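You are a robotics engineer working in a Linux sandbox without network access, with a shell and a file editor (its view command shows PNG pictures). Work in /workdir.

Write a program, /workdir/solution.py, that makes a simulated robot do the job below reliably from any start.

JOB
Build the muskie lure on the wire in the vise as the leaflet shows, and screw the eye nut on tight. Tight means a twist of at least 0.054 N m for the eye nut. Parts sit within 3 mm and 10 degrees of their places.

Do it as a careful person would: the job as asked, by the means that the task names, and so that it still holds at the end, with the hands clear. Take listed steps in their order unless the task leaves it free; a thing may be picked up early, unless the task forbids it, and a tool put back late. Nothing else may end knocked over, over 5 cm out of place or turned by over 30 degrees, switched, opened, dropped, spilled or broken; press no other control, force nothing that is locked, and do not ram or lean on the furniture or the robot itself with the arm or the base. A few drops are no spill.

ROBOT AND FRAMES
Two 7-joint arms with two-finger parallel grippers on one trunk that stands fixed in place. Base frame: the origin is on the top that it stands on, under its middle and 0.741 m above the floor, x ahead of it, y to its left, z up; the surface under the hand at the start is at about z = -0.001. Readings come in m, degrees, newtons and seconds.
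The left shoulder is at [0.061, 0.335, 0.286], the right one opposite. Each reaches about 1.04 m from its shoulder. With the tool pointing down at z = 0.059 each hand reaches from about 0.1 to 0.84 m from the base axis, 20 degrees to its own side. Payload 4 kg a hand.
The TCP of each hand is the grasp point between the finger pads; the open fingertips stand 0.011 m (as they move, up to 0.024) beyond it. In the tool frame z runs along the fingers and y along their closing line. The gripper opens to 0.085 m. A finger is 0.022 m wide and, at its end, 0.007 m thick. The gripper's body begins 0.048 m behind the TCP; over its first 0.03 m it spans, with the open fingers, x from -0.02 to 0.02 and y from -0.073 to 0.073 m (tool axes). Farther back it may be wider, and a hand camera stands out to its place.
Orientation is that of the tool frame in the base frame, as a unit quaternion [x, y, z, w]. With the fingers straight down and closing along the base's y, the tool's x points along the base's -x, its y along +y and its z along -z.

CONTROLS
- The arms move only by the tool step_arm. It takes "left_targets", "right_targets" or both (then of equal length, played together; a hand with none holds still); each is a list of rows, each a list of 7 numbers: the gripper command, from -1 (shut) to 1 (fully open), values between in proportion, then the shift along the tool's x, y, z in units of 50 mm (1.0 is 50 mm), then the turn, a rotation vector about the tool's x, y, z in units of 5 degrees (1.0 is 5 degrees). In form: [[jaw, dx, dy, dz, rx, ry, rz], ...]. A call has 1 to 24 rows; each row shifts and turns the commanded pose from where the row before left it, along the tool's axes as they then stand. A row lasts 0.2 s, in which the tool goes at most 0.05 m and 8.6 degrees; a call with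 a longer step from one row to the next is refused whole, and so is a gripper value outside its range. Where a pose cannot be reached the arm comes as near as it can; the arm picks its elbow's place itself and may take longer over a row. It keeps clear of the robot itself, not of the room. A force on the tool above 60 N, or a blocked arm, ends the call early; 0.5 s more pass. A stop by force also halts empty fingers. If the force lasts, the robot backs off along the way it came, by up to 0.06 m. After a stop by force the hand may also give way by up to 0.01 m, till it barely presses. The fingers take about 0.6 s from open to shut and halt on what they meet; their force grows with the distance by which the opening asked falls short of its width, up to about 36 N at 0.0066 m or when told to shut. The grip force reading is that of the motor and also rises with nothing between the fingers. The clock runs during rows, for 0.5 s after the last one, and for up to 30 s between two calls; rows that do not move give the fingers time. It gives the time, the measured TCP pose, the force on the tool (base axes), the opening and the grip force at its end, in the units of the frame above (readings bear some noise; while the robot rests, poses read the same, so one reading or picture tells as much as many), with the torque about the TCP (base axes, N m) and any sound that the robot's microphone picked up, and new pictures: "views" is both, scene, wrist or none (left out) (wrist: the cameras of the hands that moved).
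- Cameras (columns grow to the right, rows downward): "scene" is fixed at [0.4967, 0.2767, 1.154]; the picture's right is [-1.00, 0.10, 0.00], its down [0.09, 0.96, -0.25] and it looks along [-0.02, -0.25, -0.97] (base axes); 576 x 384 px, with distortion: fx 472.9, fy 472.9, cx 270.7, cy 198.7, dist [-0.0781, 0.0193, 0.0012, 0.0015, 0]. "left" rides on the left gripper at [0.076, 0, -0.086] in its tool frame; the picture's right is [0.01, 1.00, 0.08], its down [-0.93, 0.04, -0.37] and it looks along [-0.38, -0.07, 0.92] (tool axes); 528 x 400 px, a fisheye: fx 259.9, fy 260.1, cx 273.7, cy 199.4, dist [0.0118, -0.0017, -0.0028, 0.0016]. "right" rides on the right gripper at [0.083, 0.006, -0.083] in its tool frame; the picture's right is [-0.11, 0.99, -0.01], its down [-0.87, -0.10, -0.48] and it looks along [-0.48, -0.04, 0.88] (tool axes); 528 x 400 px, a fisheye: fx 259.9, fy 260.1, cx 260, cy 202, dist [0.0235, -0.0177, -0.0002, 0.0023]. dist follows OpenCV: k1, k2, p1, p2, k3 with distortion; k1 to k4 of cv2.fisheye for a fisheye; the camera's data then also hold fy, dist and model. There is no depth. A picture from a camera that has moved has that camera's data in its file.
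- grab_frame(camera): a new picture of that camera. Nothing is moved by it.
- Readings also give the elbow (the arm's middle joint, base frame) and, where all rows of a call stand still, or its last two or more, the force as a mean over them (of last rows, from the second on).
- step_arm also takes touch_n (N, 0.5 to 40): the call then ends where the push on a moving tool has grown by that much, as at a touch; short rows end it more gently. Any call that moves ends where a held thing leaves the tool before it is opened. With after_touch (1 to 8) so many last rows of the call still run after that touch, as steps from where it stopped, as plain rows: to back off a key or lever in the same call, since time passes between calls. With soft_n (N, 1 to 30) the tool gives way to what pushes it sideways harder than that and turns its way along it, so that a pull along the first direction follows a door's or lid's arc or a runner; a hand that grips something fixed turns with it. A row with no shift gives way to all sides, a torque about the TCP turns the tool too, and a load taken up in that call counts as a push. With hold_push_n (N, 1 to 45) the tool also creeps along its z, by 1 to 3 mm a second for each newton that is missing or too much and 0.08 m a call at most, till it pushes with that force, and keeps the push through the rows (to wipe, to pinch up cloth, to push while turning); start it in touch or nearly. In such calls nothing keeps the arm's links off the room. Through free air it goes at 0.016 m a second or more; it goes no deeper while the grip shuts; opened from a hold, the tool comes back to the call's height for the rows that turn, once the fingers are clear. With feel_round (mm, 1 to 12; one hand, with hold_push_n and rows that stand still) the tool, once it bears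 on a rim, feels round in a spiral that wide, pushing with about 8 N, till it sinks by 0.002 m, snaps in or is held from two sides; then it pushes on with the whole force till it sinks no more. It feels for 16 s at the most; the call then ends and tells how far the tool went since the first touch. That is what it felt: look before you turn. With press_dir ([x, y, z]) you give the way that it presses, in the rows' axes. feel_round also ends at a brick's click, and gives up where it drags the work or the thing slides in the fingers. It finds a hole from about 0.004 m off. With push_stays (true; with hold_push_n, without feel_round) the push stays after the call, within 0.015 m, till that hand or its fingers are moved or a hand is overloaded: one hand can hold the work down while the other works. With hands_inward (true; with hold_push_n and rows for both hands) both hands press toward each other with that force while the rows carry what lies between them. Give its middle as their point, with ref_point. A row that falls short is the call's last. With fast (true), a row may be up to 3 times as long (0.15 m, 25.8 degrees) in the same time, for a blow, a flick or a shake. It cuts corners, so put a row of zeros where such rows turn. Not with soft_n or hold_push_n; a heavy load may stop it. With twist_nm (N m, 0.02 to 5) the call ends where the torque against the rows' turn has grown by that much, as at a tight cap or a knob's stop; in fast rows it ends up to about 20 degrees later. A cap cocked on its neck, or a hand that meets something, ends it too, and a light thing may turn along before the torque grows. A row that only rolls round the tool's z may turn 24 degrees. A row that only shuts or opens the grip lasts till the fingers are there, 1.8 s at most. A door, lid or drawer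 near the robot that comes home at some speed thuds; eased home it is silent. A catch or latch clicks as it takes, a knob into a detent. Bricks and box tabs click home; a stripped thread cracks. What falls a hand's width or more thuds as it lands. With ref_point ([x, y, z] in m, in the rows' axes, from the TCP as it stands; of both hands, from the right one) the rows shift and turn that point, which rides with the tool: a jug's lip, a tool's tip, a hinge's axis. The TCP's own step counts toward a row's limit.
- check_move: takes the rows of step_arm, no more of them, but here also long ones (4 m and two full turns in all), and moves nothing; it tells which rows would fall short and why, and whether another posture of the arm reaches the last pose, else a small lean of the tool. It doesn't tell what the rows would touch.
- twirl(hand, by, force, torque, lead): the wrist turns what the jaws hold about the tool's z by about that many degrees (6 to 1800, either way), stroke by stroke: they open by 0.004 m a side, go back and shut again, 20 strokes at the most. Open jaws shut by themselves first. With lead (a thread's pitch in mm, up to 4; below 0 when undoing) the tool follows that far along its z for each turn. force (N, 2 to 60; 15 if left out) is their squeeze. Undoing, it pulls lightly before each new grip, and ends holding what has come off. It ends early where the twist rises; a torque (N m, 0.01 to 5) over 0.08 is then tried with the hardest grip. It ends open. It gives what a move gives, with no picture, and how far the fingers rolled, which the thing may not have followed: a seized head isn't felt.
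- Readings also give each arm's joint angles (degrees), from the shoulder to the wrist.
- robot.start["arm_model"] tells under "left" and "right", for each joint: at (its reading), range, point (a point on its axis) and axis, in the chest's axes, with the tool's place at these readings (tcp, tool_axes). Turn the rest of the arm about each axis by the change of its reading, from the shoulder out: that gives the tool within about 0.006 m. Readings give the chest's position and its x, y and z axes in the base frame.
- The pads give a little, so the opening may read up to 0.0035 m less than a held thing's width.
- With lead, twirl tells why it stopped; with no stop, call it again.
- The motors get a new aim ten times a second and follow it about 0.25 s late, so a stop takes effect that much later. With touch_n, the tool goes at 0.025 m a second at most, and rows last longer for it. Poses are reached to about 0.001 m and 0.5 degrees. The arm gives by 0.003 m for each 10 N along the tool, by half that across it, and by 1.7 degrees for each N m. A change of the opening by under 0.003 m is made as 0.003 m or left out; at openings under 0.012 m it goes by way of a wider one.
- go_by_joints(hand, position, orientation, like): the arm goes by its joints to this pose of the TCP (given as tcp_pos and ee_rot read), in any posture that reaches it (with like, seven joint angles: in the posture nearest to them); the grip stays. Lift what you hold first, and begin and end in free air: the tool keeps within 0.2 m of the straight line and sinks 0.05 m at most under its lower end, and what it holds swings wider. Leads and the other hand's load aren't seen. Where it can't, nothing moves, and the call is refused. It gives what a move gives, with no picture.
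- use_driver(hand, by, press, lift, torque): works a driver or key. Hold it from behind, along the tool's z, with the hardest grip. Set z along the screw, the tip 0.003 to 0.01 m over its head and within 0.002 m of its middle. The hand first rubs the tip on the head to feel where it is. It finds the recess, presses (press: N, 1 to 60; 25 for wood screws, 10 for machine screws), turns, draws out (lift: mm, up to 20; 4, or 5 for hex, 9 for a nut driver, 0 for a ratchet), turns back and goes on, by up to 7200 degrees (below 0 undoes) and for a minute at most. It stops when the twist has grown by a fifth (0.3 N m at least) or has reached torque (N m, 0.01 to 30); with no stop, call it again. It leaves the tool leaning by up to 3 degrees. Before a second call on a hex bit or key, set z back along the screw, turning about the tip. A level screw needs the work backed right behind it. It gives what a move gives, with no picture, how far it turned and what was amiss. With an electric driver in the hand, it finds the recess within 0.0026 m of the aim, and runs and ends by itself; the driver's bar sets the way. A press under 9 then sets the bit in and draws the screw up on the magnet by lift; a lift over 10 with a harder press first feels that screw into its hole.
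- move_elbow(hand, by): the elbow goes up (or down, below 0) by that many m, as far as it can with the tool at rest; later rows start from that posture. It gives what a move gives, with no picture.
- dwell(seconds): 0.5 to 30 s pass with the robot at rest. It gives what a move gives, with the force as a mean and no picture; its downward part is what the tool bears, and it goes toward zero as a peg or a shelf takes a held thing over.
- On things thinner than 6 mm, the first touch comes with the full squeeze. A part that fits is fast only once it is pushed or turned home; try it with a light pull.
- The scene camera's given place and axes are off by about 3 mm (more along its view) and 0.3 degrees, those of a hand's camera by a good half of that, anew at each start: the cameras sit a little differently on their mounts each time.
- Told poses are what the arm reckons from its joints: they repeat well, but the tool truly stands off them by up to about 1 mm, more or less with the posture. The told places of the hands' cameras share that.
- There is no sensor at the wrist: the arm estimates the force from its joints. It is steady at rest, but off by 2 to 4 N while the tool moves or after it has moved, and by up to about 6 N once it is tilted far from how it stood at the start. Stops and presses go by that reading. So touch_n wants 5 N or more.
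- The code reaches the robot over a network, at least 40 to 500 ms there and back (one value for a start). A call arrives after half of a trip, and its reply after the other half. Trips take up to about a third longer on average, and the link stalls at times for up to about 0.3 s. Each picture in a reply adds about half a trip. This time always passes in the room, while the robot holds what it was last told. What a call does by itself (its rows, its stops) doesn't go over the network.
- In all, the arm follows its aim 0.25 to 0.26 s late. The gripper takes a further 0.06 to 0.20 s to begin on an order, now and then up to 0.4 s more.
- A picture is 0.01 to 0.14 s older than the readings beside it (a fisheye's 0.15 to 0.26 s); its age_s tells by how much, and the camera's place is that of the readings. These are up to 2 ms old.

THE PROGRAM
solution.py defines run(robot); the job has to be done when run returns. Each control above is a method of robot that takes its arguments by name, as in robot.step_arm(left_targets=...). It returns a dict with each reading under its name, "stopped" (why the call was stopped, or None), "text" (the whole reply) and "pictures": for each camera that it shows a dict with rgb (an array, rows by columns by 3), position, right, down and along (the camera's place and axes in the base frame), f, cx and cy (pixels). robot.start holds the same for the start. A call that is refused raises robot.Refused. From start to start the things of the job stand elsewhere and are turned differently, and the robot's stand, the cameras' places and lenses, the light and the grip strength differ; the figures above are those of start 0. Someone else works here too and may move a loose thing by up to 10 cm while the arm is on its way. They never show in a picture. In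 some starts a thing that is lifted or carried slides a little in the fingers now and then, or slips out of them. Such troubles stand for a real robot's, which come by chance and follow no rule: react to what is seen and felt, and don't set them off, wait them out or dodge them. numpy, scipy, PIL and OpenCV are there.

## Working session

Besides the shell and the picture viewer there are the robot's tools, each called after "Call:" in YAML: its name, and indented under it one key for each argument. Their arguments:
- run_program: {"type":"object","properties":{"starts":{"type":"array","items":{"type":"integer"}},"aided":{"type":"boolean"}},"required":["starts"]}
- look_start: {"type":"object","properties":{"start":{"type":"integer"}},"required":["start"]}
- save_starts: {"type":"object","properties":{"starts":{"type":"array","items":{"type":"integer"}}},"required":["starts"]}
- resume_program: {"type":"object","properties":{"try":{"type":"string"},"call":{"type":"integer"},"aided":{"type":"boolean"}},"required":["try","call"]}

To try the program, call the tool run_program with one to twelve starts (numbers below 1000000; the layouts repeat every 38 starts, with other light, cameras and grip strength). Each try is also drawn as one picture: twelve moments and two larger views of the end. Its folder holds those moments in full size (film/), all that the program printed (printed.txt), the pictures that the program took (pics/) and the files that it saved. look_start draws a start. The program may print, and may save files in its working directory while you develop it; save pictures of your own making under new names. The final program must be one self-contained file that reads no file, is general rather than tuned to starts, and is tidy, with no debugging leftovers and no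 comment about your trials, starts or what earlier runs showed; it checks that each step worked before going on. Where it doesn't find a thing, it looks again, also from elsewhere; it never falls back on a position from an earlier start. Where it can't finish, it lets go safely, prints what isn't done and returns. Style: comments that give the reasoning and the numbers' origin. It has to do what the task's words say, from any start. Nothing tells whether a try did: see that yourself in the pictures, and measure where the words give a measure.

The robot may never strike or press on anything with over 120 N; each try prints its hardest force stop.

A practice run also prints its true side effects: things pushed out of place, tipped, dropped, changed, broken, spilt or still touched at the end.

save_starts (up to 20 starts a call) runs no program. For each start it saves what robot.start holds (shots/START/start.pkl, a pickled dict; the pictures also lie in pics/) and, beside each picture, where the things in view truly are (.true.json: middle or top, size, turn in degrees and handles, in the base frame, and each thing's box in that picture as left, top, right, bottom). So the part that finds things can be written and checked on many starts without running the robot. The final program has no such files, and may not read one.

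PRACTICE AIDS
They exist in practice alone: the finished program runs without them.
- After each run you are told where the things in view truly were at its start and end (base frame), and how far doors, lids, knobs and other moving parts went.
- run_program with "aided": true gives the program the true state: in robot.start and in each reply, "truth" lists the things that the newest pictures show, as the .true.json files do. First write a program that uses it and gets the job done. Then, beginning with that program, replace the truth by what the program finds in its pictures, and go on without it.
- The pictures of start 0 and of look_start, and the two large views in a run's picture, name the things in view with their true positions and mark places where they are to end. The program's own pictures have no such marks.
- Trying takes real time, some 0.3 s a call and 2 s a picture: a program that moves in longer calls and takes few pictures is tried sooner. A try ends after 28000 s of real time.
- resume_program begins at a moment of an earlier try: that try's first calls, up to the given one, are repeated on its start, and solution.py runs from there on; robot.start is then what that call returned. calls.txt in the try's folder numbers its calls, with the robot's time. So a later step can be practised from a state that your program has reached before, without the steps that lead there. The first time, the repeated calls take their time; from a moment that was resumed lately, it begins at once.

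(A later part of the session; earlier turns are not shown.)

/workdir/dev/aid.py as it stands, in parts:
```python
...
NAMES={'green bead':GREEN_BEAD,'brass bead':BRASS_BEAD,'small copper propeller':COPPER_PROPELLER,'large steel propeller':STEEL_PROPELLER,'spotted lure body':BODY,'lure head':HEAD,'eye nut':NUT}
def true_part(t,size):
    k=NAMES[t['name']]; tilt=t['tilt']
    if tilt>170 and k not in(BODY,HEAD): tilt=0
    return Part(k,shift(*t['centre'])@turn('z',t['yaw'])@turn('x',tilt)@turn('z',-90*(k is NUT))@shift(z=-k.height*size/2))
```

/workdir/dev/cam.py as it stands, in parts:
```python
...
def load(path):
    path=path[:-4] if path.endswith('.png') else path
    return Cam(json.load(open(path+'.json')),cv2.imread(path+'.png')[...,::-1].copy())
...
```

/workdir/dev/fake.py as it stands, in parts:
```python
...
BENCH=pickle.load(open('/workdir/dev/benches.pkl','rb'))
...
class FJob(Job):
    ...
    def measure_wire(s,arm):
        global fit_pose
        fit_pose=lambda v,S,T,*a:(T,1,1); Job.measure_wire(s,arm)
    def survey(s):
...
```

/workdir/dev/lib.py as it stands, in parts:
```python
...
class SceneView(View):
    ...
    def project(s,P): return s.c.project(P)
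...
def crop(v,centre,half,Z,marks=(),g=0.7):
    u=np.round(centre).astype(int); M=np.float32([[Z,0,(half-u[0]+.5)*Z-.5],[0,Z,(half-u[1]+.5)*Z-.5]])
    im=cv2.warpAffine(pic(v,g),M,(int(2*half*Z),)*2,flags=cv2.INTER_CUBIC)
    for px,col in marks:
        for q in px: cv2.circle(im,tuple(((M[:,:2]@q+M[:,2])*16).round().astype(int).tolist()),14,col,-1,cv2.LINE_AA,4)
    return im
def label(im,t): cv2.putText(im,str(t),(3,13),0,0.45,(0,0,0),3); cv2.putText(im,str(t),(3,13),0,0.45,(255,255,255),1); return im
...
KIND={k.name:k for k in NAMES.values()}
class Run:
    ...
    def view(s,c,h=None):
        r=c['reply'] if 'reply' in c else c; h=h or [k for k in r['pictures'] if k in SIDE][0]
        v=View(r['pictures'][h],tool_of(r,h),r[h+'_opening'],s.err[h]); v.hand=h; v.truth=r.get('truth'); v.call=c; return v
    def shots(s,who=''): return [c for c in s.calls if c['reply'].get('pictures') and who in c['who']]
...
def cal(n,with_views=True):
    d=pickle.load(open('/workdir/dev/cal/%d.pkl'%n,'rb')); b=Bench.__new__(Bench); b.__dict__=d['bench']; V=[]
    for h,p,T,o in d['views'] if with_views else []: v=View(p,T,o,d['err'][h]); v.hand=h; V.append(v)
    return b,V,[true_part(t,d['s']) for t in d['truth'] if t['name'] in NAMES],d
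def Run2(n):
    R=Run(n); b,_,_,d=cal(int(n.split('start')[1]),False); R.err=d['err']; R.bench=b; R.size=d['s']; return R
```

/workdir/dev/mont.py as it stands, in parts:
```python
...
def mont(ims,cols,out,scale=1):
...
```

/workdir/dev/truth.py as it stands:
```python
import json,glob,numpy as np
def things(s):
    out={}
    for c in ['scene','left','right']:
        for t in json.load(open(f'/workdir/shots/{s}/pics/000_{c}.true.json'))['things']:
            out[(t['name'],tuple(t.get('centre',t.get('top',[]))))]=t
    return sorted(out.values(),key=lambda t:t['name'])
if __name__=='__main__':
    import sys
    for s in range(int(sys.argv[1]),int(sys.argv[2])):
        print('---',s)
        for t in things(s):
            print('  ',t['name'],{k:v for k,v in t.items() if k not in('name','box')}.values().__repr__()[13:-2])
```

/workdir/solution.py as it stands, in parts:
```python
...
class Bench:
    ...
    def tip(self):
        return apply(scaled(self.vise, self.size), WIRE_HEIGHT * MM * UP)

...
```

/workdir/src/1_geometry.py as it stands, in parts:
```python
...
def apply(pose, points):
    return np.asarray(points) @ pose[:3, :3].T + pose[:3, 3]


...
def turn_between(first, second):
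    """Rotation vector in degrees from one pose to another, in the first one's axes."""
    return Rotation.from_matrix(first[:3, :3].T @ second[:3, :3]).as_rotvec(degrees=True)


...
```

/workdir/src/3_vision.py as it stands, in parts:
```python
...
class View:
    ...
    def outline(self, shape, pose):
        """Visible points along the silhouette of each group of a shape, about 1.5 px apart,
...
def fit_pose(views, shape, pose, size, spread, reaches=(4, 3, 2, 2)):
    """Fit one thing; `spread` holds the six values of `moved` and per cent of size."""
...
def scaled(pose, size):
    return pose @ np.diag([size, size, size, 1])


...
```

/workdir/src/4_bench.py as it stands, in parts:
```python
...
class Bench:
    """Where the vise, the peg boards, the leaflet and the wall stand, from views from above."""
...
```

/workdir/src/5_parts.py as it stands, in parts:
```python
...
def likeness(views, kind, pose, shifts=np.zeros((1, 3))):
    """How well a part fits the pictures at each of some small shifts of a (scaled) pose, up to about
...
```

```bash
cd /workdir && cat dev/lib.py dev/aid.py dev/rec.py dev/aided1.py dev/h1.py dev/fake.py dev/state.py dev/c3.py dev/c1.py dev/p3.py
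```

```text
import os; os.environ["OMP_NUM_THREADS"]=os.environ["OPENBLAS_NUM_THREADS"]="1"
import glob,pickle,json,sys,time,os
for f in sorted(glob.glob('/workdir/src/[0-9]_*.py')): exec(compile(open(f).read(),f,'exec'))
from mont import mont
from truth import things
import cam as _cam
def tool_of(rep,h): return frame(rep[h+'_tcp_pos'],Rotation.from_quat(rep[h+'_ee_rot']).as_matrix())
def start(s): return pickle.load(open(f'/workdir/shots/{s}/start.pkl','rb'))
def views_of(rep,err=None):
    return [View(rep['pictures'][h],tool_of(rep,h),rep[h+'_opening'],np.eye(4) if err is None else err[h]) for h in SIDE if h in rep.get('pictures',{})]
class SceneView(View):
    def __init__(s,p):
        View.__init__(s,p,np.eye(4),0.08,np.eye(4)); s.c=_cam.Cam(p); s.clear=np.ones(s.rgb.shape[:2],np.float32)
    def project(s,P): return s.c.project(P)
def pic(v,g=0.7):
    im=v.rgb/max(np.percentile(v.rgb,97),1)*0.9
    return (255*np.clip(im,0,1)**g).astype(np.uint8)[...,::-1].copy()
def crop(v,centre,half,Z,marks=(),g=0.7):
    u=np.round(centre).astype(int); M=np.float32([[Z,0,(half-u[0]+.5)*Z-.5],[0,Z,(half-u[1]+.5)*Z-.5]])
    im=cv2.warpAffine(pic(v,g),M,(int(2*half*Z),)*2,flags=cv2.INTER_CUBIC)
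    for px,col in marks:
        for q in px: cv2.circle(im,tuple(((M[:,:2]@q+M[:,2])*16).round().astype(int).tolist()),14,col,-1,cv2.LINE_AA,4)
    return im
def label(im,t): cv2.putText(im,str(t),(3,13),0,0.45,(0,0,0),3); cv2.putText(im,str(t),(3,13),0,0.45,(255,255,255),1); return im
np.set_printoptions(suppress=True,linewidth=160,precision=4)
def oldviews(run,err=None):
    out=[]; last=None
    for t,r in pickle.load(open(glob.glob(f'/workdir/runs/{run}*/log.pkl')[0],'rb')):
        if 'left_tcp_pos' in r: last=r
        for h in SIDE:
            if h in r.get('pictures',{}):
                v=View(r['pictures'][h],tool_of(last,h),last[h+'_opening'],np.eye(4) if err is None else err[h]); v.hand=h; v.truth=r.get('truth'); out.append(v)
    return out
def yaw_of(T): return np.degrees(np.arctan2(T[1,0],T[0,0]))
def draw_bench(v,b):
    im=pic(v)
    for S,T in [(VISE_SHAPE,scaled(b.vise,b.size))]+[(BOARD_SHAPE,scaled(x,b.size)) for x in b.boards]+[(LEAFLET_SHAPE,b.leaflet)]:
        for q in v.outline(S,T)[1]: cv2.circle(im,tuple(q.round().astype(int).tolist()),1,(0,0,255),-1)
    for q in v.project(apply(b.wall,[(0,y,0) for y in np.linspace(-.7,.7,100)])):
        if abs(q).max()<1e4: cv2.circle(im,tuple(q.round().astype(int).tolist()),2,(0,255,0),-1)
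    return im
exec(open('/workdir/dev/aid.py').read())
KIND={k.name:k for k in NAMES.values()}
class Run:
    def __init__(s,name):
        s.dir=glob.glob(f'/workdir/runs/{name}')[0]; s.calls=[]; s.notes=[]
        with open(s.dir+'/log.pkl','rb') as f:
            while True:
                try: t,x=pickle.load(f)
                except EOFError: break
                if t=='call': x['n']=len(s.calls)+1; s.calls.append(x)
                elif t=='start': s.start=x
                elif t=='bench': s.info=x; s.bench=Bench.__new__(Bench); s.bench.__dict__=x['bench']; s.err=x['err']
                else: s.notes.append((len(s.calls),t,x))
    def view(s,c,h=None):
        r=c['reply'] if 'reply' in c else c; h=h or [k for k in r['pictures'] if k in SIDE][0]
        v=View(r['pictures'][h],tool_of(r,h),r[h+'_opening'],s.err[h]); v.hand=h; v.truth=r.get('truth'); v.call=c; return v
    def shots(s,who=''): return [c for c in s.calls if c['reply'].get('pictures') and who in c['who']]
    def survey(s): return [s.view(s.start,h) for h in SIDE]+[s.view(c) for c in s.shots('survey') if 'measure_wire' not in c['who']]
    def show(s,t0,t1):
        for c in s.calls:
            r=c['reply']
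            if t0<=r['time']<=t1:
                h=c['args'].get('hand') or [k for k in SIDE if k+'_targets' in c['args']][0]
                print(c['n'],r['time'],c['who'].split('/')[-1],c['control'][:4],np.array(r[h+'_tcp_pos']),r[h+'_opening'],r[h+'_grip_force'],r[h+'_contact_force'],(r['stopped'] or '')[:60],'PIC' if r.get('pictures') else '')
SURVEYS=sorted([os.path.basename(d) for d in glob.glob('/workdir/runs/02[1-4]_start*')],key=lambda n:int(n.split('start')[1])%38)
def true_table_size(T):
    T=[t for t in T if t['name'] in NAMES and t['tilt']<3]; z0=min(t['foot_top_z'][0] for t in T)
    H={'green bead':14,'brass bead':11,'small copper propeller':12,'large steel propeller':12,'spotted lure body':70,'lure head':30}; A=[];b=[]
    for t in T:
        f=t['foot_top_z'][0]-z0; f=0 if f<.005 else 10 if f<.012 else 14; h=H[t['name']]
        A+=[(1,f),(1,f+h),(1,f+h/2),(0,h)]; b+=[*t['foot_top_z'],t['centre'][2],t['size'][2]]
    z,s=np.linalg.lstsq(np.array(A,float),np.array(b),rcond=None)[0]; return z,s*1000
def pmap(f,xs):
    from multiprocessing import Pool
    cv2.setNumThreads(1)
    with Pool(2) as p: return p.map(f,xs,1)
def cal(n,with_views=True):
    d=pickle.load(open('/workdir/dev/cal/%d.pkl'%n,'rb')); b=Bench.__new__(Bench); b.__dict__=d['bench']; V=[]
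    for h,p,T,o in d['views'] if with_views else []: v=View(p,T,o,d['err'][h]); v.hand=h; V.append(v)
    return b,V,[true_part(t,d['s']) for t in d['truth'] if t['name'] in NAMES],d
def Run2(n):
    R=Run(n); b,_,_,d=cal(int(n.split('start')[1]),False); R.err=d['err']; R.bench=b; R.size=d['s']; return R
# ======================= development aids
import pickle, time, traceback
NAMES={'green bead':GREEN_BEAD,'brass bead':BRASS_BEAD,'small copper propeller':COPPER_PROPELLER,'large steel propeller':STEEL_PROPELLER,'spotted lure body':BODY,'lure head':HEAD,'eye nut':NUT}
def true_part(t,size):
    k=NAMES[t['name']]; tilt=t['tilt']
    if tilt>170 and k not in(BODY,HEAD): tilt=0
    return Part(k,shift(*t['centre'])@turn('z',t['yaw'])@turn('x',tilt)@turn('z',-90*(k is NUT))@shift(z=-k.height*size/2))
# ---- recorder
_LOG=open('log.pkl','wb')
def note(tag,x): pickle.dump((tag,x),_LOG); _LOG.flush()
TRUTH={}
def _truth(r):
    for t in r.get('truth') or []:
        k=t['name']
        if k=='brass bead':
            old=[n for n in (k+'0',k+'1') if n in TRUTH]
            d={n:norm(np.subtract(TRUTH[n]['centre'],t['centre'])) for n in old}
            k=min(d,key=d.get) if d and (min(d.values())<.02 or len(d)==2) else k+str(len(d))
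            if d and min(d.values())>.02 and t['centre'][2]>.03: continue
        TRUTH[k]=t
_call=Job.call
Job.wanted=None
def call(s,control,**k):
    if not TRUTH: _truth(s.robot.start)
    r=_call(s,control,**k); _truth(r)
    who='/'.join(f.name for f in traceback.extract_stack() if f.name in Job.__dict__ and f.name not in('call','build'))
    note('call',dict(who=who,control=control,args=k,reply=r,held={h:(a.held.kind.name,a.held.pose) for h,a in s.arms.items() if a.held},wanted=s.wanted and (s.wanted.kind.name,s.wanted.pose.copy()),nstack=len(s.stack),loose=[(p.kind.name,p.pose) for p in s.loose],stack=[(p.kind.name,p.pose) for p in s.stack],jaw={h:a.jaw for h,a in s.arms.items()}))
    odd={a:b for a,b in r.items() if 'out of reach' in a or a in('heard',) or (a=='stopped' and b)}
    if odd: print('  %.0f'%r['time'],who,str(odd)[:170])
    return r
Job.call=call
_survey=Job.survey
def survey(s):
    note('start',s.robot.start)
    try: _survey(s)
    finally:
        note('bench',dict(bench=s.bench.__dict__,err={h:a.mount_error for h,a in s.arms.items()},truth=dict(TRUTH),loose=[(p.kind.name,p.pose) for p in s.loose]))
    print('survey %.0f'%s.readings['time'],'size %.3f table %.4f'%(s.bench.size,s.bench.table),'vise',s.bench.vise[:2,3].round(4),'%.1f'%bearing(s.bench.vise[:3,0]))
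Job.survey=survey
_pick=Job.pick
def pick(s,part,g,*a):
    s.wanted=part; print('%.0f pick'%s.readings['time'],part.kind.name,g.arm.hand,g.heading,g.tilt,'cost %.1f'%g.cost); return _pick(s,part,g,*a)
Job.pick=pick

_set=Job.set_down
def set_down(s,arm):
    _set(s,arm); print('   laid',s.loose[-1].pose[:3,3].round(3),'lean %.0f'%lean_of(s.loose[-1].pose))
Job.set_down=set_down
class AJob(Job):
    def find_parts(s,v): return [true_part(t,s.bench.size) for t in TRUTH.values() if t['name'] in NAMES]
    def relocate(s,v,part):
        c=[true_part(t,s.bench.size) for t in s.readings['truth'] if NAMES.get(t['name']) is part.kind]
        if c:
            p=min(c,key=lambda p:norm((p.pose-part.pose)[:3,3])); d=norm((p.pose-part.pose)[:3,3]); part.pose=p.pose
            if d>.01: raise Trouble('moved %.3f'%d)
    def check_hold(s,arm): arm.look(); s.check_width(arm)
    def check_seated(s,arm,part):
        arm.look()
        print('   seated',[(t['centre'],t['yaw'],t['tilt']) for t in s.readings['truth'] if NAMES.get(t['name']) is part.kind and norm(np.subtract(t['centre'],part.pose[:3,3])[:2])<.03],'exp %.4f'%(part.pose[2,3]+part.kind.height/2*s.bench.size))
    def recover(s,e):
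        print('TROUBLE %.0f'%s.readings['time'],e)
        for a in s.arms.values():
            if a.parked: continue
            if a.held and abs(a.opening-s.width(a.held.kind))<.0035 and 'left the tool' not in str(e):
                if s.wanted in s.loose: s.loose.remove(s.wanted)
                a.move(shift(z=.02)@a.pose); s.set_down(a)
            else:
                a.jaw=max(a.jaw,(a.opening+.012)*2/OPEN-1,-.3); a.jaw=min(a.jaw,1)
                s.call('step_arm',**{a.hand+'_targets':a.still(2)}); a.held=None; a.rise()
        if 'moved' not in str(e):
            s.look_down_on(s.survey_spots()[::2]); s.call('step_arm',left_targets=s.arms['left'].still(1),views='scene')
            s.loose=[p for p in s.find_parts(0) if norm((p.pose-s.bench.vise)[:2,3])>.008]
def run(robot):
    j=AJob(robot); j.survey()
    try: j.make_room()
    except Trouble as e:
        if 'no arm' in str(e): print('TROUBLE',e)
        else: j.recover(e)
    for k in LURE+[NUT]:
        for attempt in range(3):
            try: j.put_on(k); break
            except StopIteration: print('UNSEEN',k.name); break
            except Trouble as e:
                if 'no arm' in str(e): print('TROUBLE',e); break
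                j.recover(e)
    if j.stack[-1].kind is NUT: j.tighten()
    for a in j.arms.values(): a.park()
exec(open('lib.py').read())
for n in (0,1,2,3,7,8):
    R=Run2('021_start%d'%n); print('--',n); last=None
    for c in R.shots():
        if not c['held'] or 'look_' in c['who']: continue
        v=R.view(c); name,hp=c['held'][v.hand]; k=KIND[name]
        if (name,c['who'])==last: continue
        last=name,c['who']; P=v.tool@hp; mid=apply(P,(0,0,k.height*R.size/2))
        T=[t for t in v.truth if NAMES.get(t['name']) is k]
        if not T: print(name,'unseen'); continue
        t=min(T,key=lambda t:norm(t['centre']-mid)); d=(t['centre']-mid)@v.tool[:3,:3]*1e3
        if 'find' not in c['who']: print('%s w%.1f'%(name[:3],v.opening*1e3-k.width*R.size),'(%.1f %.1f %.1f)'%tuple(d),end='')
        else: print('>(%.1f %.1f %.1f)t%d'%(*d,t['tilt']),end=' | ')
    print()
exec(open("/workdir/dev/lib.py").read())
exec(open('/workdir/dev/aid.py').read())
BENCH=pickle.load(open('/workdir/dev/benches.pkl','rb'))
ON=['table']+['vise%d'%i for i in range(5)]+['wire','b0','b1']+['peg']*8+['leaf','stand','wall']+['trunk']*4+['col']*4
class Fake:
    class Refused(Exception): pass
    def __init__(s,n):
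        s.start=start(n); s.q={h:np.array(s.start[h+'_joint angles']) for h in SIDE}; s.w={h:0.085 for h in SIDE}; s.t=0; s.job=None; s.warn=[]
    def rep(s,**k):
        r=dict(stopped=None,time=s.t,**k)
        for h in SIDE:
            T=forward(h,s.q[h])[0]; r.update({h+'_tcp_pos':T[:3,3],h+'_ee_rot':Rotation.from_matrix(T[:3,:3]).as_quat(),h+'_joint angles':s.q[h].copy(),h+'_opening':s.w[h]})
        return r
    def to(s,h,T):
        Q=postures(h,T,np.arange(-120,121,2.)); d=np.nan_to_num(norm(Q-s.q[h],axis=1),nan=1e9); k=d.argmin()
        if d[k]>60 or ((Q[k]<JOINT_LOW)|(Q[k]>JOINT_HIGH)).any(): s.warn.append(('short',h,[f.name for f in traceback.extract_stack() if '7_job' in f.filename][-2],s.q[h].round()))
        if d[k]<1e8: s.q[h]=Q[k]
        B=lambda h:np.vstack([forward(h,s.q[h])[0]@np.vstack([finger_boxes(s.w[h]),HAND_BOXES]),link_boxes(h,*forward(h,s.q[h])[1:])])
        j=s.job; O=np.vstack([j.obstacles(but=j.stack[-1] if len(j.stack)==8 else j.wanted),B('left' if h=='right' else 'right')]); A=B(h)
        if gap(A,O)<-.0005:
            g,a,b=min((gap(A[a:a+1],O[b:b+1]),a,b) for a in range(len(A)) for b in range(len(O))) if len(s.warn)<1 else (0,0,0)
            who=[f.name for f in traceback.extract_stack() if '7_job' in f.filename][-2]
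            if not getattr(s,'quiet',0): s.warn.append(('hit',h,who,round(g*1e3),a,ON[b] if b<len(ON) else b-len(O)))
    def step_arm(s,**k):
        for h in SIDE:
            T=forward(h,s.q[h])[0]
            for r in k.get(h+'_targets',[]):
                T=T@frame(np.array(r[1:4])*.05,Rotation.from_rotvec(np.array(r[4:])*5,degrees=True).as_matrix()); s.to(h,T); s.w[h]=max((r[0]+1)/2*.085,s.job.wanted.kind.width*MM if s.job.wanted else 0); s.t+=.2
        s.t+=.8; return s.rep()
    def go_by_joints(s,hand,like,**k):
        s.t+=abs(s.q[hand]-like).max()/18+.8; s.q[hand]=np.array(like); return s.rep()
    def twirl(s,hand,by,**k):
        for i in range(20): s.to(hand,forward(hand,s.q[hand])[0]@turn('z',by/20))
        s.t+=by/25; s.n=getattr(s,'n',0)+by; r=s.rep(); r['fingers rolled']=by; r['stopped']='rose to the torque' if s.n>1950 else None; return r
Arm.view=lambda s,r:None
class FJob(Job):
    def relocate(s,*a): pass
    def check_hold(s,*a): pass
    def check_width(s,*a): pass
    def check_seated(s,*a): pass
    wanted=None
    def find_tip(s,arm,yaw):
        if arm.held.kind is NUT: arm.move(s.on_wire(arm,arm.held,yaw,arm.tip[2]-.002))
        else: Job.find_tip(s,arm,yaw)
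    def pick(s,part,g):
        s.wanted=part; k=s.squeezed(part,s.grasp(part,g.heading,g.tilt))[1]
        s.out.append('%s:%s%d%s(%.0f)'%(part.kind.name[:3],g.arm.hand[0].upper(),g.tilt,'k%.0f'%k if k>3 else '',g.cost)); Job.pick(s,part,g)
    def set_down(s,*a): s.out[-1]+='>'; s.robot.quiet=1; Job.set_down(s,*a); s.robot.quiet=0
    def thread(s,arm,way):
        s.out[-1]+='f%.0f'%((way.height-s.seat())*1e3) if way.height-s.seat()>.04 else ''; Job.thread(s,arm,way)
    def measure_wire(s,arm):
        global fit_pose
        fit_pose=lambda v,S,T,*a:(T,1,1); Job.measure_wire(s,arm)
    def survey(s):
        for h,a in s.arms.items():
            v=views_of(s.robot.start)[h=='right']; a.camera=inv(v.tool)@v.told
        s.first_look(); s.bench=Bench.__new__(Bench); s.bench.__dict__=dict(BENCH[s.n%38]); T=s.truth
        z=min(t['foot_top_z'][0] for t in T if t['tilt']<5); s.bench.vise[2,3]=z
        for b in s.bench.boards: b[2,3]=z
        for a in s.arms.values(): a.choose_rest()
        n=s.look_down_on(s.survey_spots()); s.out.append('views %d+%d'%(len(n['left']),len(n['right'])))
        s.loose=[true_part(t,s.bench.size) for t in T if t['name'] in NAMES]
        for p in s.loose: p.pose[2,3]+=max(z-s.points(p)[:,2].min(),0)
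        for arm in sorted(s.arms.values(), key=lambda arm: arm.parked): s.measure_wire(arm)
        s.out.append(''.join(h[0] for h,a in s.arms.items() if a.tip is not None)+' t%.0f'%s.robot.t)
def one(n):
    r=Fake(n); j=FJob(r); j.n=n; j.out=[]; j.truth=things(n); t=time.time()
    try:
        r.job=j; j.survey()
        try: j.make_room()
        except Trouble as e: j.out.append('!!%s!!'%e)
        j.out.append('|')
        for k in LURE+[NUT]:
            p=[p for p in j.loose if p.kind is k]
            try:
                if not p: raise Trouble('unseen')
                j.put_on(k)
            except Trouble as e:
                j.out.append('!!%s!!'%e); j.stack.append(Part(k,shift(*j.bench.vise[:2,3],j.seat())))
                for a in j.arms.values(): a.held=None
        j.tighten()
    except Trouble as e: j.out.append('!!%s!!'%e)
    j.out=j.out[2:]
    return '%d %s T%.0f cpu%.0f %s'%(n,' '.join(j.out),r.t,time.time()-t,r.warn[:1] or '')
if __name__=='__main__':
    from multiprocessing import Pool
    cv2.setNumThreads(1)
    for x in Pool(2).imap(one,[int(a) for a in sys.argv[1:]] or range(38)): print(x,flush=True)
# usage: state.py RUN CALL -> dev/st.py with restore(job)
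exec(open("/workdir/dev/lib.py").read())
R=Run(sys.argv[1]); c=dict(R.calls[int(sys.argv[2])-1]); c.pop('reply'); print(c['who'])
if 'loose' not in c:
    c['loose']=[c['wanted']]; c['stack']=[]; z=R.bench.table+.043*R.bench.size; c['tip']={h:t+.002*UP for h,t in R.info['tip'].items()}; c['jaw']={h:-1. if h in c['held'] else 0. for h in SIDE}
    for k in LURE[:c['nstack']]: c['stack'].append((k.name,frame((*R.bench.vise[:2,3],z),R.bench.vise[:3,:3]))); z+=k.height*R.bench.size
cam={h:R.err[h]@inv(R.view(R.start,h).tool)@R.view(R.start,h).told for h in SIDE}
def enc(x):
    if isinstance(x,np.ndarray): return 'np.array(%r)'%x.tolist()
    if isinstance(x,dict): return '{'+','.join('%r:%s'%(k,enc(v)) for k,v in x.items())+'}'
    if isinstance(x,(list,tuple)): return '['+','.join(map(enc,x))+']'
    return repr(x.item() if isinstance(x,np.generic) else x)
c.pop('args')
open('/workdir/dev/st.py','w').write('''ST=%s
def restore(j):
    b,err,cam,c=ST; K={k.name:k for k in LURE+[NUT]}; j.bench=Bench.__new__(Bench); j.bench.__dict__=b
    j.loose=[Part(K[n],p) for n,p in c['loose']]; j.stack=[Part(K[n],p) for n,p in c['stack']]
    for h,a in j.arms.items():
        a.mount_error,a.camera,a.tip,a.jaw=err[h],cam[h],c['tip'][h],c['jaw'][h]; a.choose_rest()
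        if h in c['held']: a.held=Part(K[c['held'][h][0]],c['held'][h][1])
    note('start',j.robot.start); note('bench',dict(bench=b,err=err,tip=c['tip']))
    return j
'''%enc([R.bench.__dict__,R.err,cam,c]))
from c1 import *
def one(n):
    R,V,b,err,z,s=calib(n,False)
    pickle.dump(dict(bench=b.__dict__,err=err,z=z,s=s,truth=list(R.info['truth'].values()),views=[(v.hand,(v.call.get('reply') or v.call)['pictures'][v.hand],v.tool,v.opening) for v in V]),open('cal/%d.pkl'%(int(n.split('start')[1])%38),'wb'))
    return [(b.table-z)*1e3,(b.size/s-1)*100,*np.concatenate([[*err[h][:3,3]*1e3,*turn_between(np.eye(4),err[h])] for h in SIDE])]
if __name__=='__main__':
    os.makedirs('cal',exist_ok=True); O=np.array(pmap(one,SURVEYS)); print(O.mean(0).round(2),O.std(0).round(2))
exec(open('lib.py').read())
def calib(n,fix=True):
    R=Run(n); z,s=true_table_size(R.info['truth'].values()); V=R.survey(); views={h:[v for v in V if v.hand==h] for h in SIDE}
    for v in V: v.correct(np.eye(4))
    err={h:mount_shift(views[h]) for h in SIDE}; b=R.bench
    for k in range(2):
        for v in V: v.correct(err[v.hand])
        if fix:
            for p in [b.vise,*b.boards]: p[2,3]=z
        t=b.refine(views,0 if fix else 4); err={h:t[h]@err[h] for h in SIDE}
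    for v in V: v.correct(err[v.hand])
    return R,V,b,err,z,s
def one(n):
    out=[]
    for fix in (0,1):
        R,V,b,err,z,s=calib(n,fix); E=[]
        for t in R.info['truth'].values():
            if t['name'] in('green bead','lure head') and t['tilt']<3:
                p=true_part(t,s); q,sz,sh=fit_pose(V,p.kind.shape,p.pose,s,(3,3,0,0,0,0,3)); E.append((q-p.pose)[:2,3]*1e3)
        out.append([(b.table-z)*1e3,(b.size/s-1)*100,norm(np.mean(E,0)),*np.concatenate([[*err[h][:3,3]*1e3,*turn_between(np.eye(4),err[h])] for h in SIDE]),*b.vise[:2,3]*1e3,b.rshare])
    return out
if __name__=='__main__':
    O=np.array(pmap(one,SURVEYS)); np.set_printoptions(precision=2)
    print(O.mean(0)[:,:15]); print(O.std(0)[:,:15])
    print('dz',O[:,0,0].round(1)); print('xy',O[:,1,2].round(1)); print(O[[0,1,2,3,7,8,9,27],1,-3:])
exec(open('lib.py').read())
def one(n):
    b,V,P,d=cal(n); t=time.time(); F=search(V,b,LURE+[NUT],[],.1); out='%2d'%n; ims=[]; st=[]
    for f in F:
        k=f.kind; p=min([p for p in P if p.kind is k],key=lambda p:norm(p.middle-f.middle)); e=norm(p.middle-f.middle)*1e3
        sc=max(s for s,_ in f.fits); fs=max([s for s,q in f.fits if min(norm((q.middle-p.middle)[:2]) for p in P if p.kind is k)>.02],default=0)
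        ax=2 if k is NUT else 0; dy=(bearing(f.pose[:3,ax])-bearing(p.pose[:3,ax])+90)%180-90 if k.is_flat else 0
        if k is NUT and f.pose[:3,2]@p.pose[:3,2]<0: dy+=180
        st.append((k.name,sc,fs))
        if e>5 or sc-fs<.15 or sc<.58 or abs(dy)>10 or 3<lean_of(p.pose)<100 or abs(lean_of(f.pose)-lean_of(p.pose))>5:
            out+=' %s:%.0f/%.0f e%.0f y%.0f l%.0f/%.0f'%(k.name[:3],sc*100,fs*100,e,dy,lean_of(f.pose),lean_of(p.pose))
            for v in nearest_views(V,b,p.middle,2): ims.append(label(crop(v,v.project(p.middle),30,3,[(v.outline(k.shape,scaled(f.pose,b.size))[1][::2],(0,0,255))]),n))
    return out+(' n=%d'%len(F) if len(F)<8 else ''),ims,st
if __name__=='__main__':
    O=pmap(one,[int(a) for a in sys.argv[1:]] or range(38))
    for x in O:
        if len(x[0])>2: print(x[0])
    for k in KIND: a=np.array([s[1:] for x in O for s in x[2] if s[0]==k]); print(k,np.percentile(a[:,0],[0,10,50]).round(2),np.percentile(a[:,1],[50,90,100]).round(2))
    mont(sum([x[1] for x in O],[]),10,'../view/a.png')
```

View /workdir/runs/021_start0/film.png

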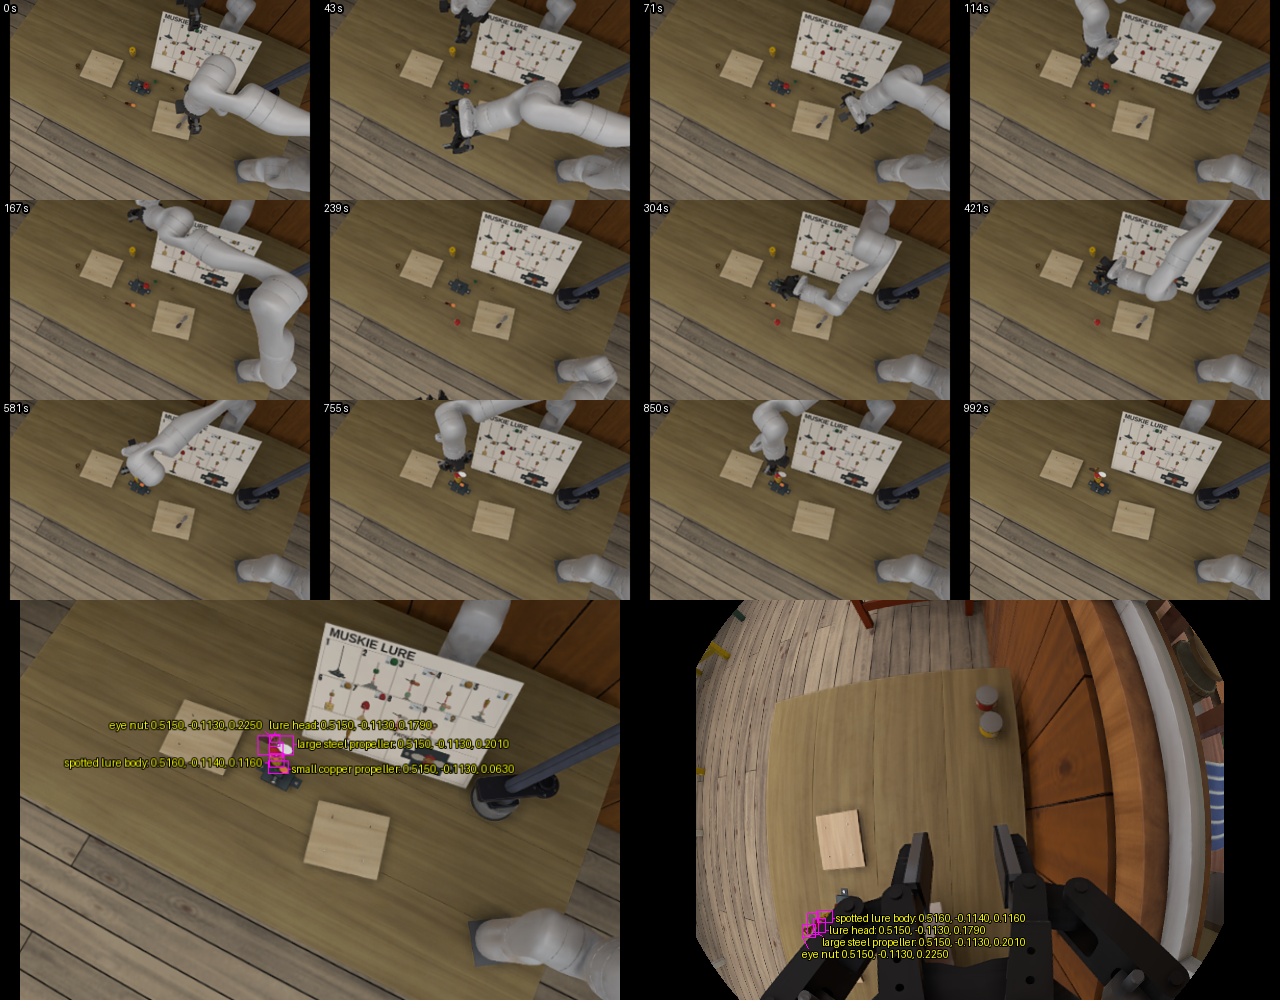

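```bash
cd /workdir && ls runs/021_start0 && cat runs/021_start0/printed.txt | head -50
```

```text
calls.txt
film
film.png
log.pkl
pics
printed.txt
solution.py
survey 158 size 1.022 table -0.0009 vise [ 0.515  -0.1126] 147.4 [array([ 0.5149, -0.1138,  0.2152]), array([ 0.5149, -0.1125,  0.2147])]
158 pick red head left 345 60 cost 5.4
   laid [ 0.54   0.06  -0.001] lean 0
232 pick green bead right 315 60 cost 4.0
   seated [([0.515, -0.113, 0.05], 160.0, 0)] exp 0.0502
312 pick copper propeller right 180 35 cost 7.1
   seated [([0.515, -0.113, 0.063], -35.0, 0)] exp 0.0635
379 pick brass bead right 330 53 cost 3.4
   seated [([0.515, -0.114, 0.075], -153.0, 0)] exp 0.0752
441 pick spotted body right 270 -44 cost 3.2
   seated [([0.515, -0.114, 0.117], -46.0, 0)] exp 0.1166
501 pick brass bead right 315 25 cost 2.6
   seated [([0.515, -0.114, 0.075], -153.0, 0), ([0.515, -0.113, 0.158], -89.0, 0)] exp 0.1580
554 pick red head right 315 25 cost 1.8
   seated [([0.515, -0.113, 0.179], 12.0, 0)] exp 0.1789
604 pick steel propeller right 0 0 cost 4.1
   seated [([0.515, -0.113, 0.201], 148.0, 0)] exp 0.2004
660 pick eye nut right 345 44 cost 8.9
   seated [([0.515, -0.113, 0.229], 52.0, 0)] exp 0.2302
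  753 tighten {'fingers rolled': 222.0}
  768 tighten {'fingers rolled': 143.0}
  785 tighten {'fingers rolled': 181.0}
  801 tighten {'fingers rolled': 181.0}
  818 tighten {'fingers rolled': 175.0}
  834 tighten {'fingers rolled': 183.0}
  850 tighten {'fingers rolled': 181.0}
  866 tighten {'fingers rolled': 174.0}
  883 tighten {'fingers rolled': 184.0}
  899 tighten {'fingers rolled': 181.0}
  915 tighten {'fingers rolled': 175.0}
  932 tighten {'fingers rolled': 183.0}
  948 tighten {'fingers rolled': 182.0}
  964 tighten {'fingers rolled': 175.0}
  983 tighten {'stopped': 'the twist at the wrist rose to the torque asked for', 'fingers rolled': 21.0}
```

```bash
cd /workdir/dev && cat mont.py && cat > h2.py <<'E'
exec(open('lib.py').read())
ims=[]
for n in (0,1,2,3,7,8):
    R=Run2('021_start%d'%n); last=None; out=''
    for c in R.shots():
        if not c['held'] or 'find_tip' not in c['who']: continue
        v=R.view(c); name,hp=c['held'][v.hand]; k=KIND[name]
        if (name,c['nstack'])==last: continue
        last=name,c['nstack']; P=v.tool@hp; S=scaled(P,R.size)
        q,sz,sh=fit_pose([v],k.shape,P,R.size,(1.5,1.5,1.5,3,3,3,0),(8,5,3,2))
        mid=apply(P,(0,0,k.height*R.size/2))
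        ims.append(label(crop(v,v.project(mid),80 if k.length>.04 else 53.4,1 if k.length>.04 else 1.5,[(v.outline(k.shape,S)[1][::3],(0,0,255)),(v.outline(k.shape,scaled(q,R.size))[1][::3],(0,255,0))])[:160,:160],'%d %.2f %.2f'%(n,sh,likeness([v],k,scaled(q,R.size))[0])))
        out+=' (%.1f %.1f %.1f|%.0f %.0f %.0f)'%(*((q-P)[:3,3]@v.tool[:3,:3]*1e3),*(v.tool[:3,:3].T@P[:3,:3]@turn_between(P,q)))
    print(n,out)
    while len(ims)%8: ims.append(ims[-1]*0)
mont(ims,8,'../view/a.png')
E
python3 h2.py
```

```text
import cv2,numpy as np,sys
def mont(ims,cols,out,scale=1):
    ims=[cv2.imread(i) if isinstance(i,str) else i for i in ims]
    h=max(i.shape[0] for i in ims); w=max(i.shape[1] for i in ims)
    rows=(len(ims)+cols-1)//cols
    M=np.zeros((rows*h,cols*w,3),np.uint8)
    for k,i in enumerate(ims):
        if i.ndim==2: i=cv2.cvtColor(i,cv2.COLOR_GRAY2BGR)
        M[k//cols*h:k//cols*h+i.shape[0],k%cols*w:k%cols*w+i.shape[1]]=i
    if scale!=1: M=cv2.resize(M,None,fx=scale,fy=scale,interpolation=cv2.INTER_CUBIC if scale>1 else cv2.INTER_AREA)
    cv2.imwrite(out,M)
if __name__=='__main__':
    mont(sys.argv[4:],int(sys.argv[2]),sys.argv[1],float(sys.argv[3]))
0  (0.4 -0.1 -0.3|-0 -0 -0) (-0.1 -0.4 -0.6|-1 -0 0) (-0.2 0.7 -0.1|0 0 0) (1.1 -0.6 -0.5|1 -2 -1) (0.0 0.1 -0.4|0 0 0) (-0.3 0.1 -1.0|0 1 0) (0.3 -0.2 -0.2|-1 -1 -0) (-0.2 -0.7 -0.0|1 1 -1)
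1  (0.6 -0.0 -0.2|-0 -1 -0) (0.4 -0.2 -0.3|-0 1 -0) (-0.1 -0.4 -0.1|-0 -0 -0) (-1.0 -0.0 0.9|-0 -0 -0) (-0.2 -0.1 -0.7|-1 0 -1) (0.2 0.1 0.0|0 -1 1) (0.4 0.6 1.1|-0 2 -1)
2  (0.0 -0.1 0.4|-0 1 0) (-0.2 0.1 -0.8|0 -0 0) (-0.4 0.0 -0.2|-0 0 -0) (-1.1 -0.0 0.9|0 0 -0) (-0.3 0.2 -0.3|0 0 0) (-1.1 -0.0 -0.4|0 -1 -0) (0.3 0.4 -0.2|-0 -1 0) (-0.3 -0.5 0.2|1 0 -1)
3  (0.0 -0.1 0.5|0 -0 -0) (-0.3 0.4 -0.0|-0 -0 0) (0.5 0.2 0.4|0 -0 0) (0.2 0.3 -0.1|-1 -1 0) (0.3 -0.1 0.5|-0 -0 0) (0.1 -0.1 -0.7|0 0 0) (0.9 0.3 0.2|-1 -1 2) (-0.1 -0.3 -0.2|0 -0 -1)
7  (0.4 0.3 0.5|0 -0 0) (1.5 0.3 0.3|-0 -0 0) (0.0 0.1 0.1|0 0 0) (-1.0 0.1 1.0|0 -1 0) (1.1 0.4 1.1|0 -1 0) (-0.2 0.0 0.3|0 -2 0) (-0.3 0.1 -0.1|-0 0 2) (1.0 -0.0 1.9|-0 4 1)
8  (-0.2 -0.2 -0.1|-0 0 -0) (-0.1 -0.2 -0.3|-0 0 0) (-0.1 -0.2 0.0|-0 0 0) (0.9 0.1 -0.3|-1 -1 -0) (0.7 -0.1 0.1|-0 -0 -0) (-0.1 -0.3 -0.7|1 1 0) (0.1 -0.1 -0.2|-1 -0 0) (-0.8 0.5 0.6|-0 1 0)
```

View /workdir/view/a.png

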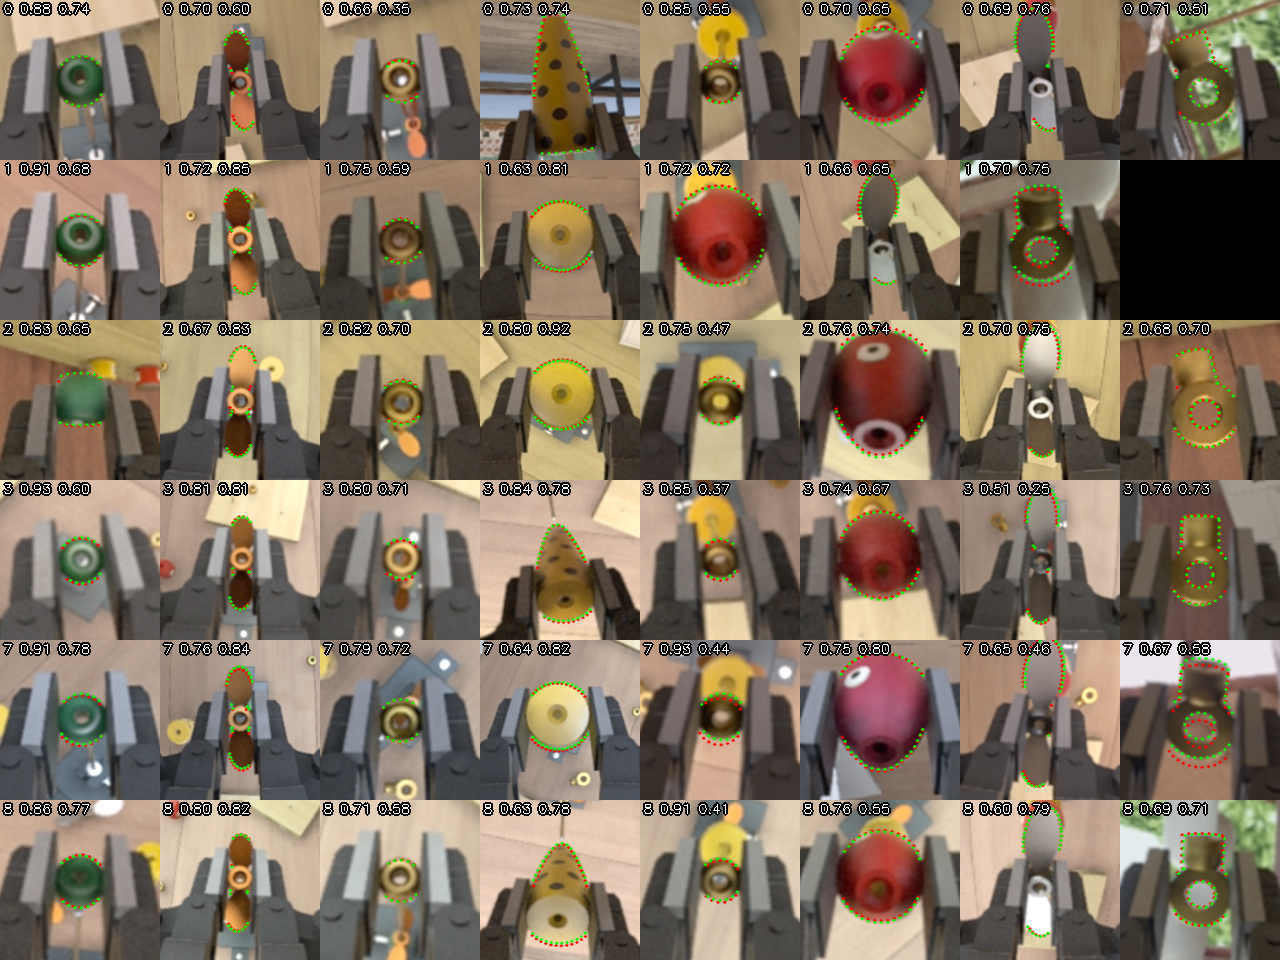

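```bash
cd /workdir/dev && python3 - <<'E'
import re
s=open('fake.py').read()
s=s.replace("exec(open('/workdir/dev/aid.py').read())\nBENCH=pickle.load(open('/workdir/dev/benches.pkl','rb'))\n","")
s=s.replace("arm.tip[2]","s.bench.tip[2]")
a=s.index("    def measure_wire"); b=s.index("    def survey(s)")
s=s[:a]+s[b:]
s=s.replace("""s.bench=Bench.__new__(Bench); s.bench.__dict__=dict(BENCH[s.n%38]); T=s.truth
        z=min(t['foot_top_z'][0] for t in T if t['tilt']<5); s.bench.vise[2,3]=z""","""s.bench,_,P,d=cal(s.n%38,False); s.bench.size=d['s']
        z=d['z']; s.bench.vise[2,3]=z""")
s=s.replace("s.loose=[true_part(t,s.bench.size) for t in T if t['name'] in NAMES]","s.loose=P")
s=s.replace("""        for arm in sorted(s.arms.values(), key=lambda arm: arm.parked): s.measure_wire(arm)
        s.out.append(''.join(h[0] for h,a in s.arms.items() if a.tip is not None)+' t%.0f'%s.robot.t)
""","")
s=s.replace("j.out=j.out[2:]","j.out=j.out[1:]").replace("j.truth=things(n); ","")
open('fake.py','w').write(s)
E
time timeout 570 python3 fake.py > fake.out 2>&1; cat fake.out | cut -c1-260
```

```text
0 red:L60(6)> | gre:R60(4) cop:R44k15(7) bra:L60(3) spo:R-44(3) bra:L25(2) red:L35(2) ste:R0(4) eye:R44k15(9) T664 cpu33 
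1 | gre:L60(5) cop:R44(7) bra:R53(6) spo:L-44(4) bra:R25(3) red:R25(3) ste:R-12(4) eye:L44k60(13)> eye:R35k11(5) T699 cpu42 
2 | gre:L-44(6) cop:R35(9)f50 bra:L44(4) spo:L44(3) bra:R35(3) red:R0(2) ste:L0(3) eye:L60k15(8) T661 cpu26 [('hit', 'right', 'tighten', -13, 15, 'trunk')]
3 | gre:L53(4) cop:L53(6) bra:L60(4) spo:R0(2) bra:R25(3) red:R25(2) ste:L25(2) eye:L60(5) T576 cpu24 
4 | gre:R60(4) cop:L53k75(19)> cop:R-44(6) bra:L44(7) spo:L0(3) bra:L25(3) red:L-12(7) ste:L12(3) eye:L60(5) T673 cpu31 
5 | gre:L-44(9) cop:L60k15(8) bra:R44(4) spo:L0(3)f50 bra:R25(2) !!no arm can take the red head!! ste:R0(3) eye:R25(9) T576 cpu21 
6 | gre:R-44(5) !!no arm can take the copper propeller!! bra:L0(2)> bra:L44(4) spo:R44(3) bra:L25(2) red:R25(6) ste:L12(3) eye:R25(6) T596 cpu25 
7 | gre:R53(8) cop:R0(0)> cop:R44(7)f50 bra:L44(4) spo:R-44(3) bra:L25(2) red:R0(3) ste:L12(7) eye:L25(8) T727 cpu41 
8 | gre:L53(5) cop:L-12(1)> cop:R53(4) bra:R53(3) spo:L0(3) bra:R25(3) red:R25(2) ste:L0(3) eye:R35(7) T688 cpu40 
9 | gre:R44(5)f50 cop:L44(5) bra:R35(5) spo:R-12(4) bra:L25(4) red:L-25(4) ste:R-12(3) eye:R25k15(9) T628 cpu24 
10 | gre:R60(4) cop:L44(7) bra:R53(3) spo:L12(3) bra:R-12(4) red:L25(2) ste:R44k45(15)> ste:R25(2) eye:R-25k45(10)> eye:R35k9(5) T728 cpu43 
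11 cop:L60(6)> !!no arm can take the brass bead!! | gre:L53(5) cop:L60(5) !!no arm can take the brass bead!! spo:R-44(3) !!no arm can take the brass bead!! red:L35(3) ste:L25(2) !!no arm can take the eye nut!! T481 cpu17 
12 | gre:L-44(5) cop:R0(0)> cop:L-44(7) bra:R44(4) spo:L0(3) bra:L25(3) red:R25(2) ste:L0(3) eye:R-12k30(7)> eye:L60k6(5) T758 cpu51 [('hit', 'right', 'tighten', -4, 15, 'trunk')]
13 | gre:R53(3) cop:L-44k30(11)> cop:L35(6)f50 bra:L44(3) spo:R0(3) bra:R25(3) red:L-44k4(8) ste:L25(2) eye:R25(9) T658 cpu28 
14 | gre:R44(5)f50 cop:L-44(7) bra:L44(4) spo:L-12(3) bra:R25(2) red:R44(3) ste:L25(2) eye:L0(0)> eye:R44(4) T649 cpu35 
15 | gre:L44(5)f50 !!no arm can take the copper propeller!! bra:L44(3) spo:R-44(3) bra:L25(3) red:L35(2) ste:L25(2) eye:L12(0)> eye:L44(5) T543 cpu32 
16 | gre:R44(4) cop:L35(8) bra:R53(3) spo:R0(2) bra:R35(3) red:L35(2) ste:L12(2) eye:L35(8) T583 cpu20 
17 | gre:L0(7)> gre:L60(3) cop:R0(0)> cop:L53(4) bra:R44(5) spo:L-44(4) bra:L25(2) red:R25(3) ste:R-25k45(10)> ste:L25(2) eye:R-25k60(12)> eye:R12k11(5) T858 cpu81 [('hit', 'right', 'tighten', -5, 15, 'trunk')]
18 bra:L60(6)> | gre:L60(4) cop:R-12(2)> cop:L44(4) bra:L44(3) spo:R0(3) bra:L25(2) red:R25(2) ste:L25(2) eye:L0(1)> eye:L60(3) T793 cpu62 
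19 !!no arm can take the eye nut!! | gre:R-44(5) cop:L-25(1)> cop:R44(8)f50 bra:R44(6) spo:R44(4) bra:L35(3) red:L0(2) ste:R0(4) !!no arm can take the eye nut!! T657 cpu44 
20 | !!no arm can take the green bead!! cop:L-44(7) bra:R60(3) spo:R53(3) bra:R25(3) red:L35(3) ste:R12(2) eye:R25(4) T535 cpu20 
21 bra:R60(2)> | gre:R-44(5) cop:R0(0)> cop:L-44(7) bra:L53(4) spo:R-44(3) bra:L25(3) red:R12(2) ste:L12(3) eye:R35(5) T741 cpu50 
22 eye:L-12k45(11)> | gre:L-44(6) cop:R0(1)> cop:L53(6) bra:L44(4) spo:L0(3)f50 bra:L44(3) red:R35(2) ste:L12(3) eye:R35k9(4) T692 cpu84 
23 !!no arm can take the eye nut!! | gre:R44(6)f50 cop:L53(6) bra:R44(3) spo:L0(2) bra:R25(2) red:R25(1) ste:R25(2) !!no arm can take the eye nut!! T542 cpu20 
24 | gre:L60(4) cop:L0(1)> cop:R44(5)f50 bra:L53(4) spo:L12(3) bra:R25(3) red:L25(2) ste:L12(3) eye:L-12(0)> eye:R60(4) T735 cpu60 
25 | gre:R-44(7) cop:R0(2)> cop:R35(8)f50 bra:R-44(6) spo:L0(3)f50 bra:L25(3) red:L-12(1)> red:R-35k3(7) ste:L0(3) eye:L25(6) T700 cpu50 
26 | gre:R53(4) cop:R12(0)> cop:L-44(8) !!no arm can take the brass bead!! spo:L12(3) !!no arm can take the brass bead!! red:R12(3) ste:R25(3) eye:R25(5) T552 cpu29 [('hit', 'right', 'tighten', -2, 15, 'trunk')]
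27 | gre:L53(3) cop:L-44(7) bra:R35(5) spo:L12(3) bra:L0(5) red:L25(1) ste:L25(2) eye:L35(5) T584 cpu24 
28 bra:R-25(2)> | gre:L53(6) cop:R44(6)f50 bra:L53(3) spo:L0(3)f50 bra:L25(3) red:L0(2) ste:L12(3) eye:R12(0)> eye:R35(3) T676 cpu44 
real	9m30.013s
user	0m0.294s
sys	0m0.034s
```

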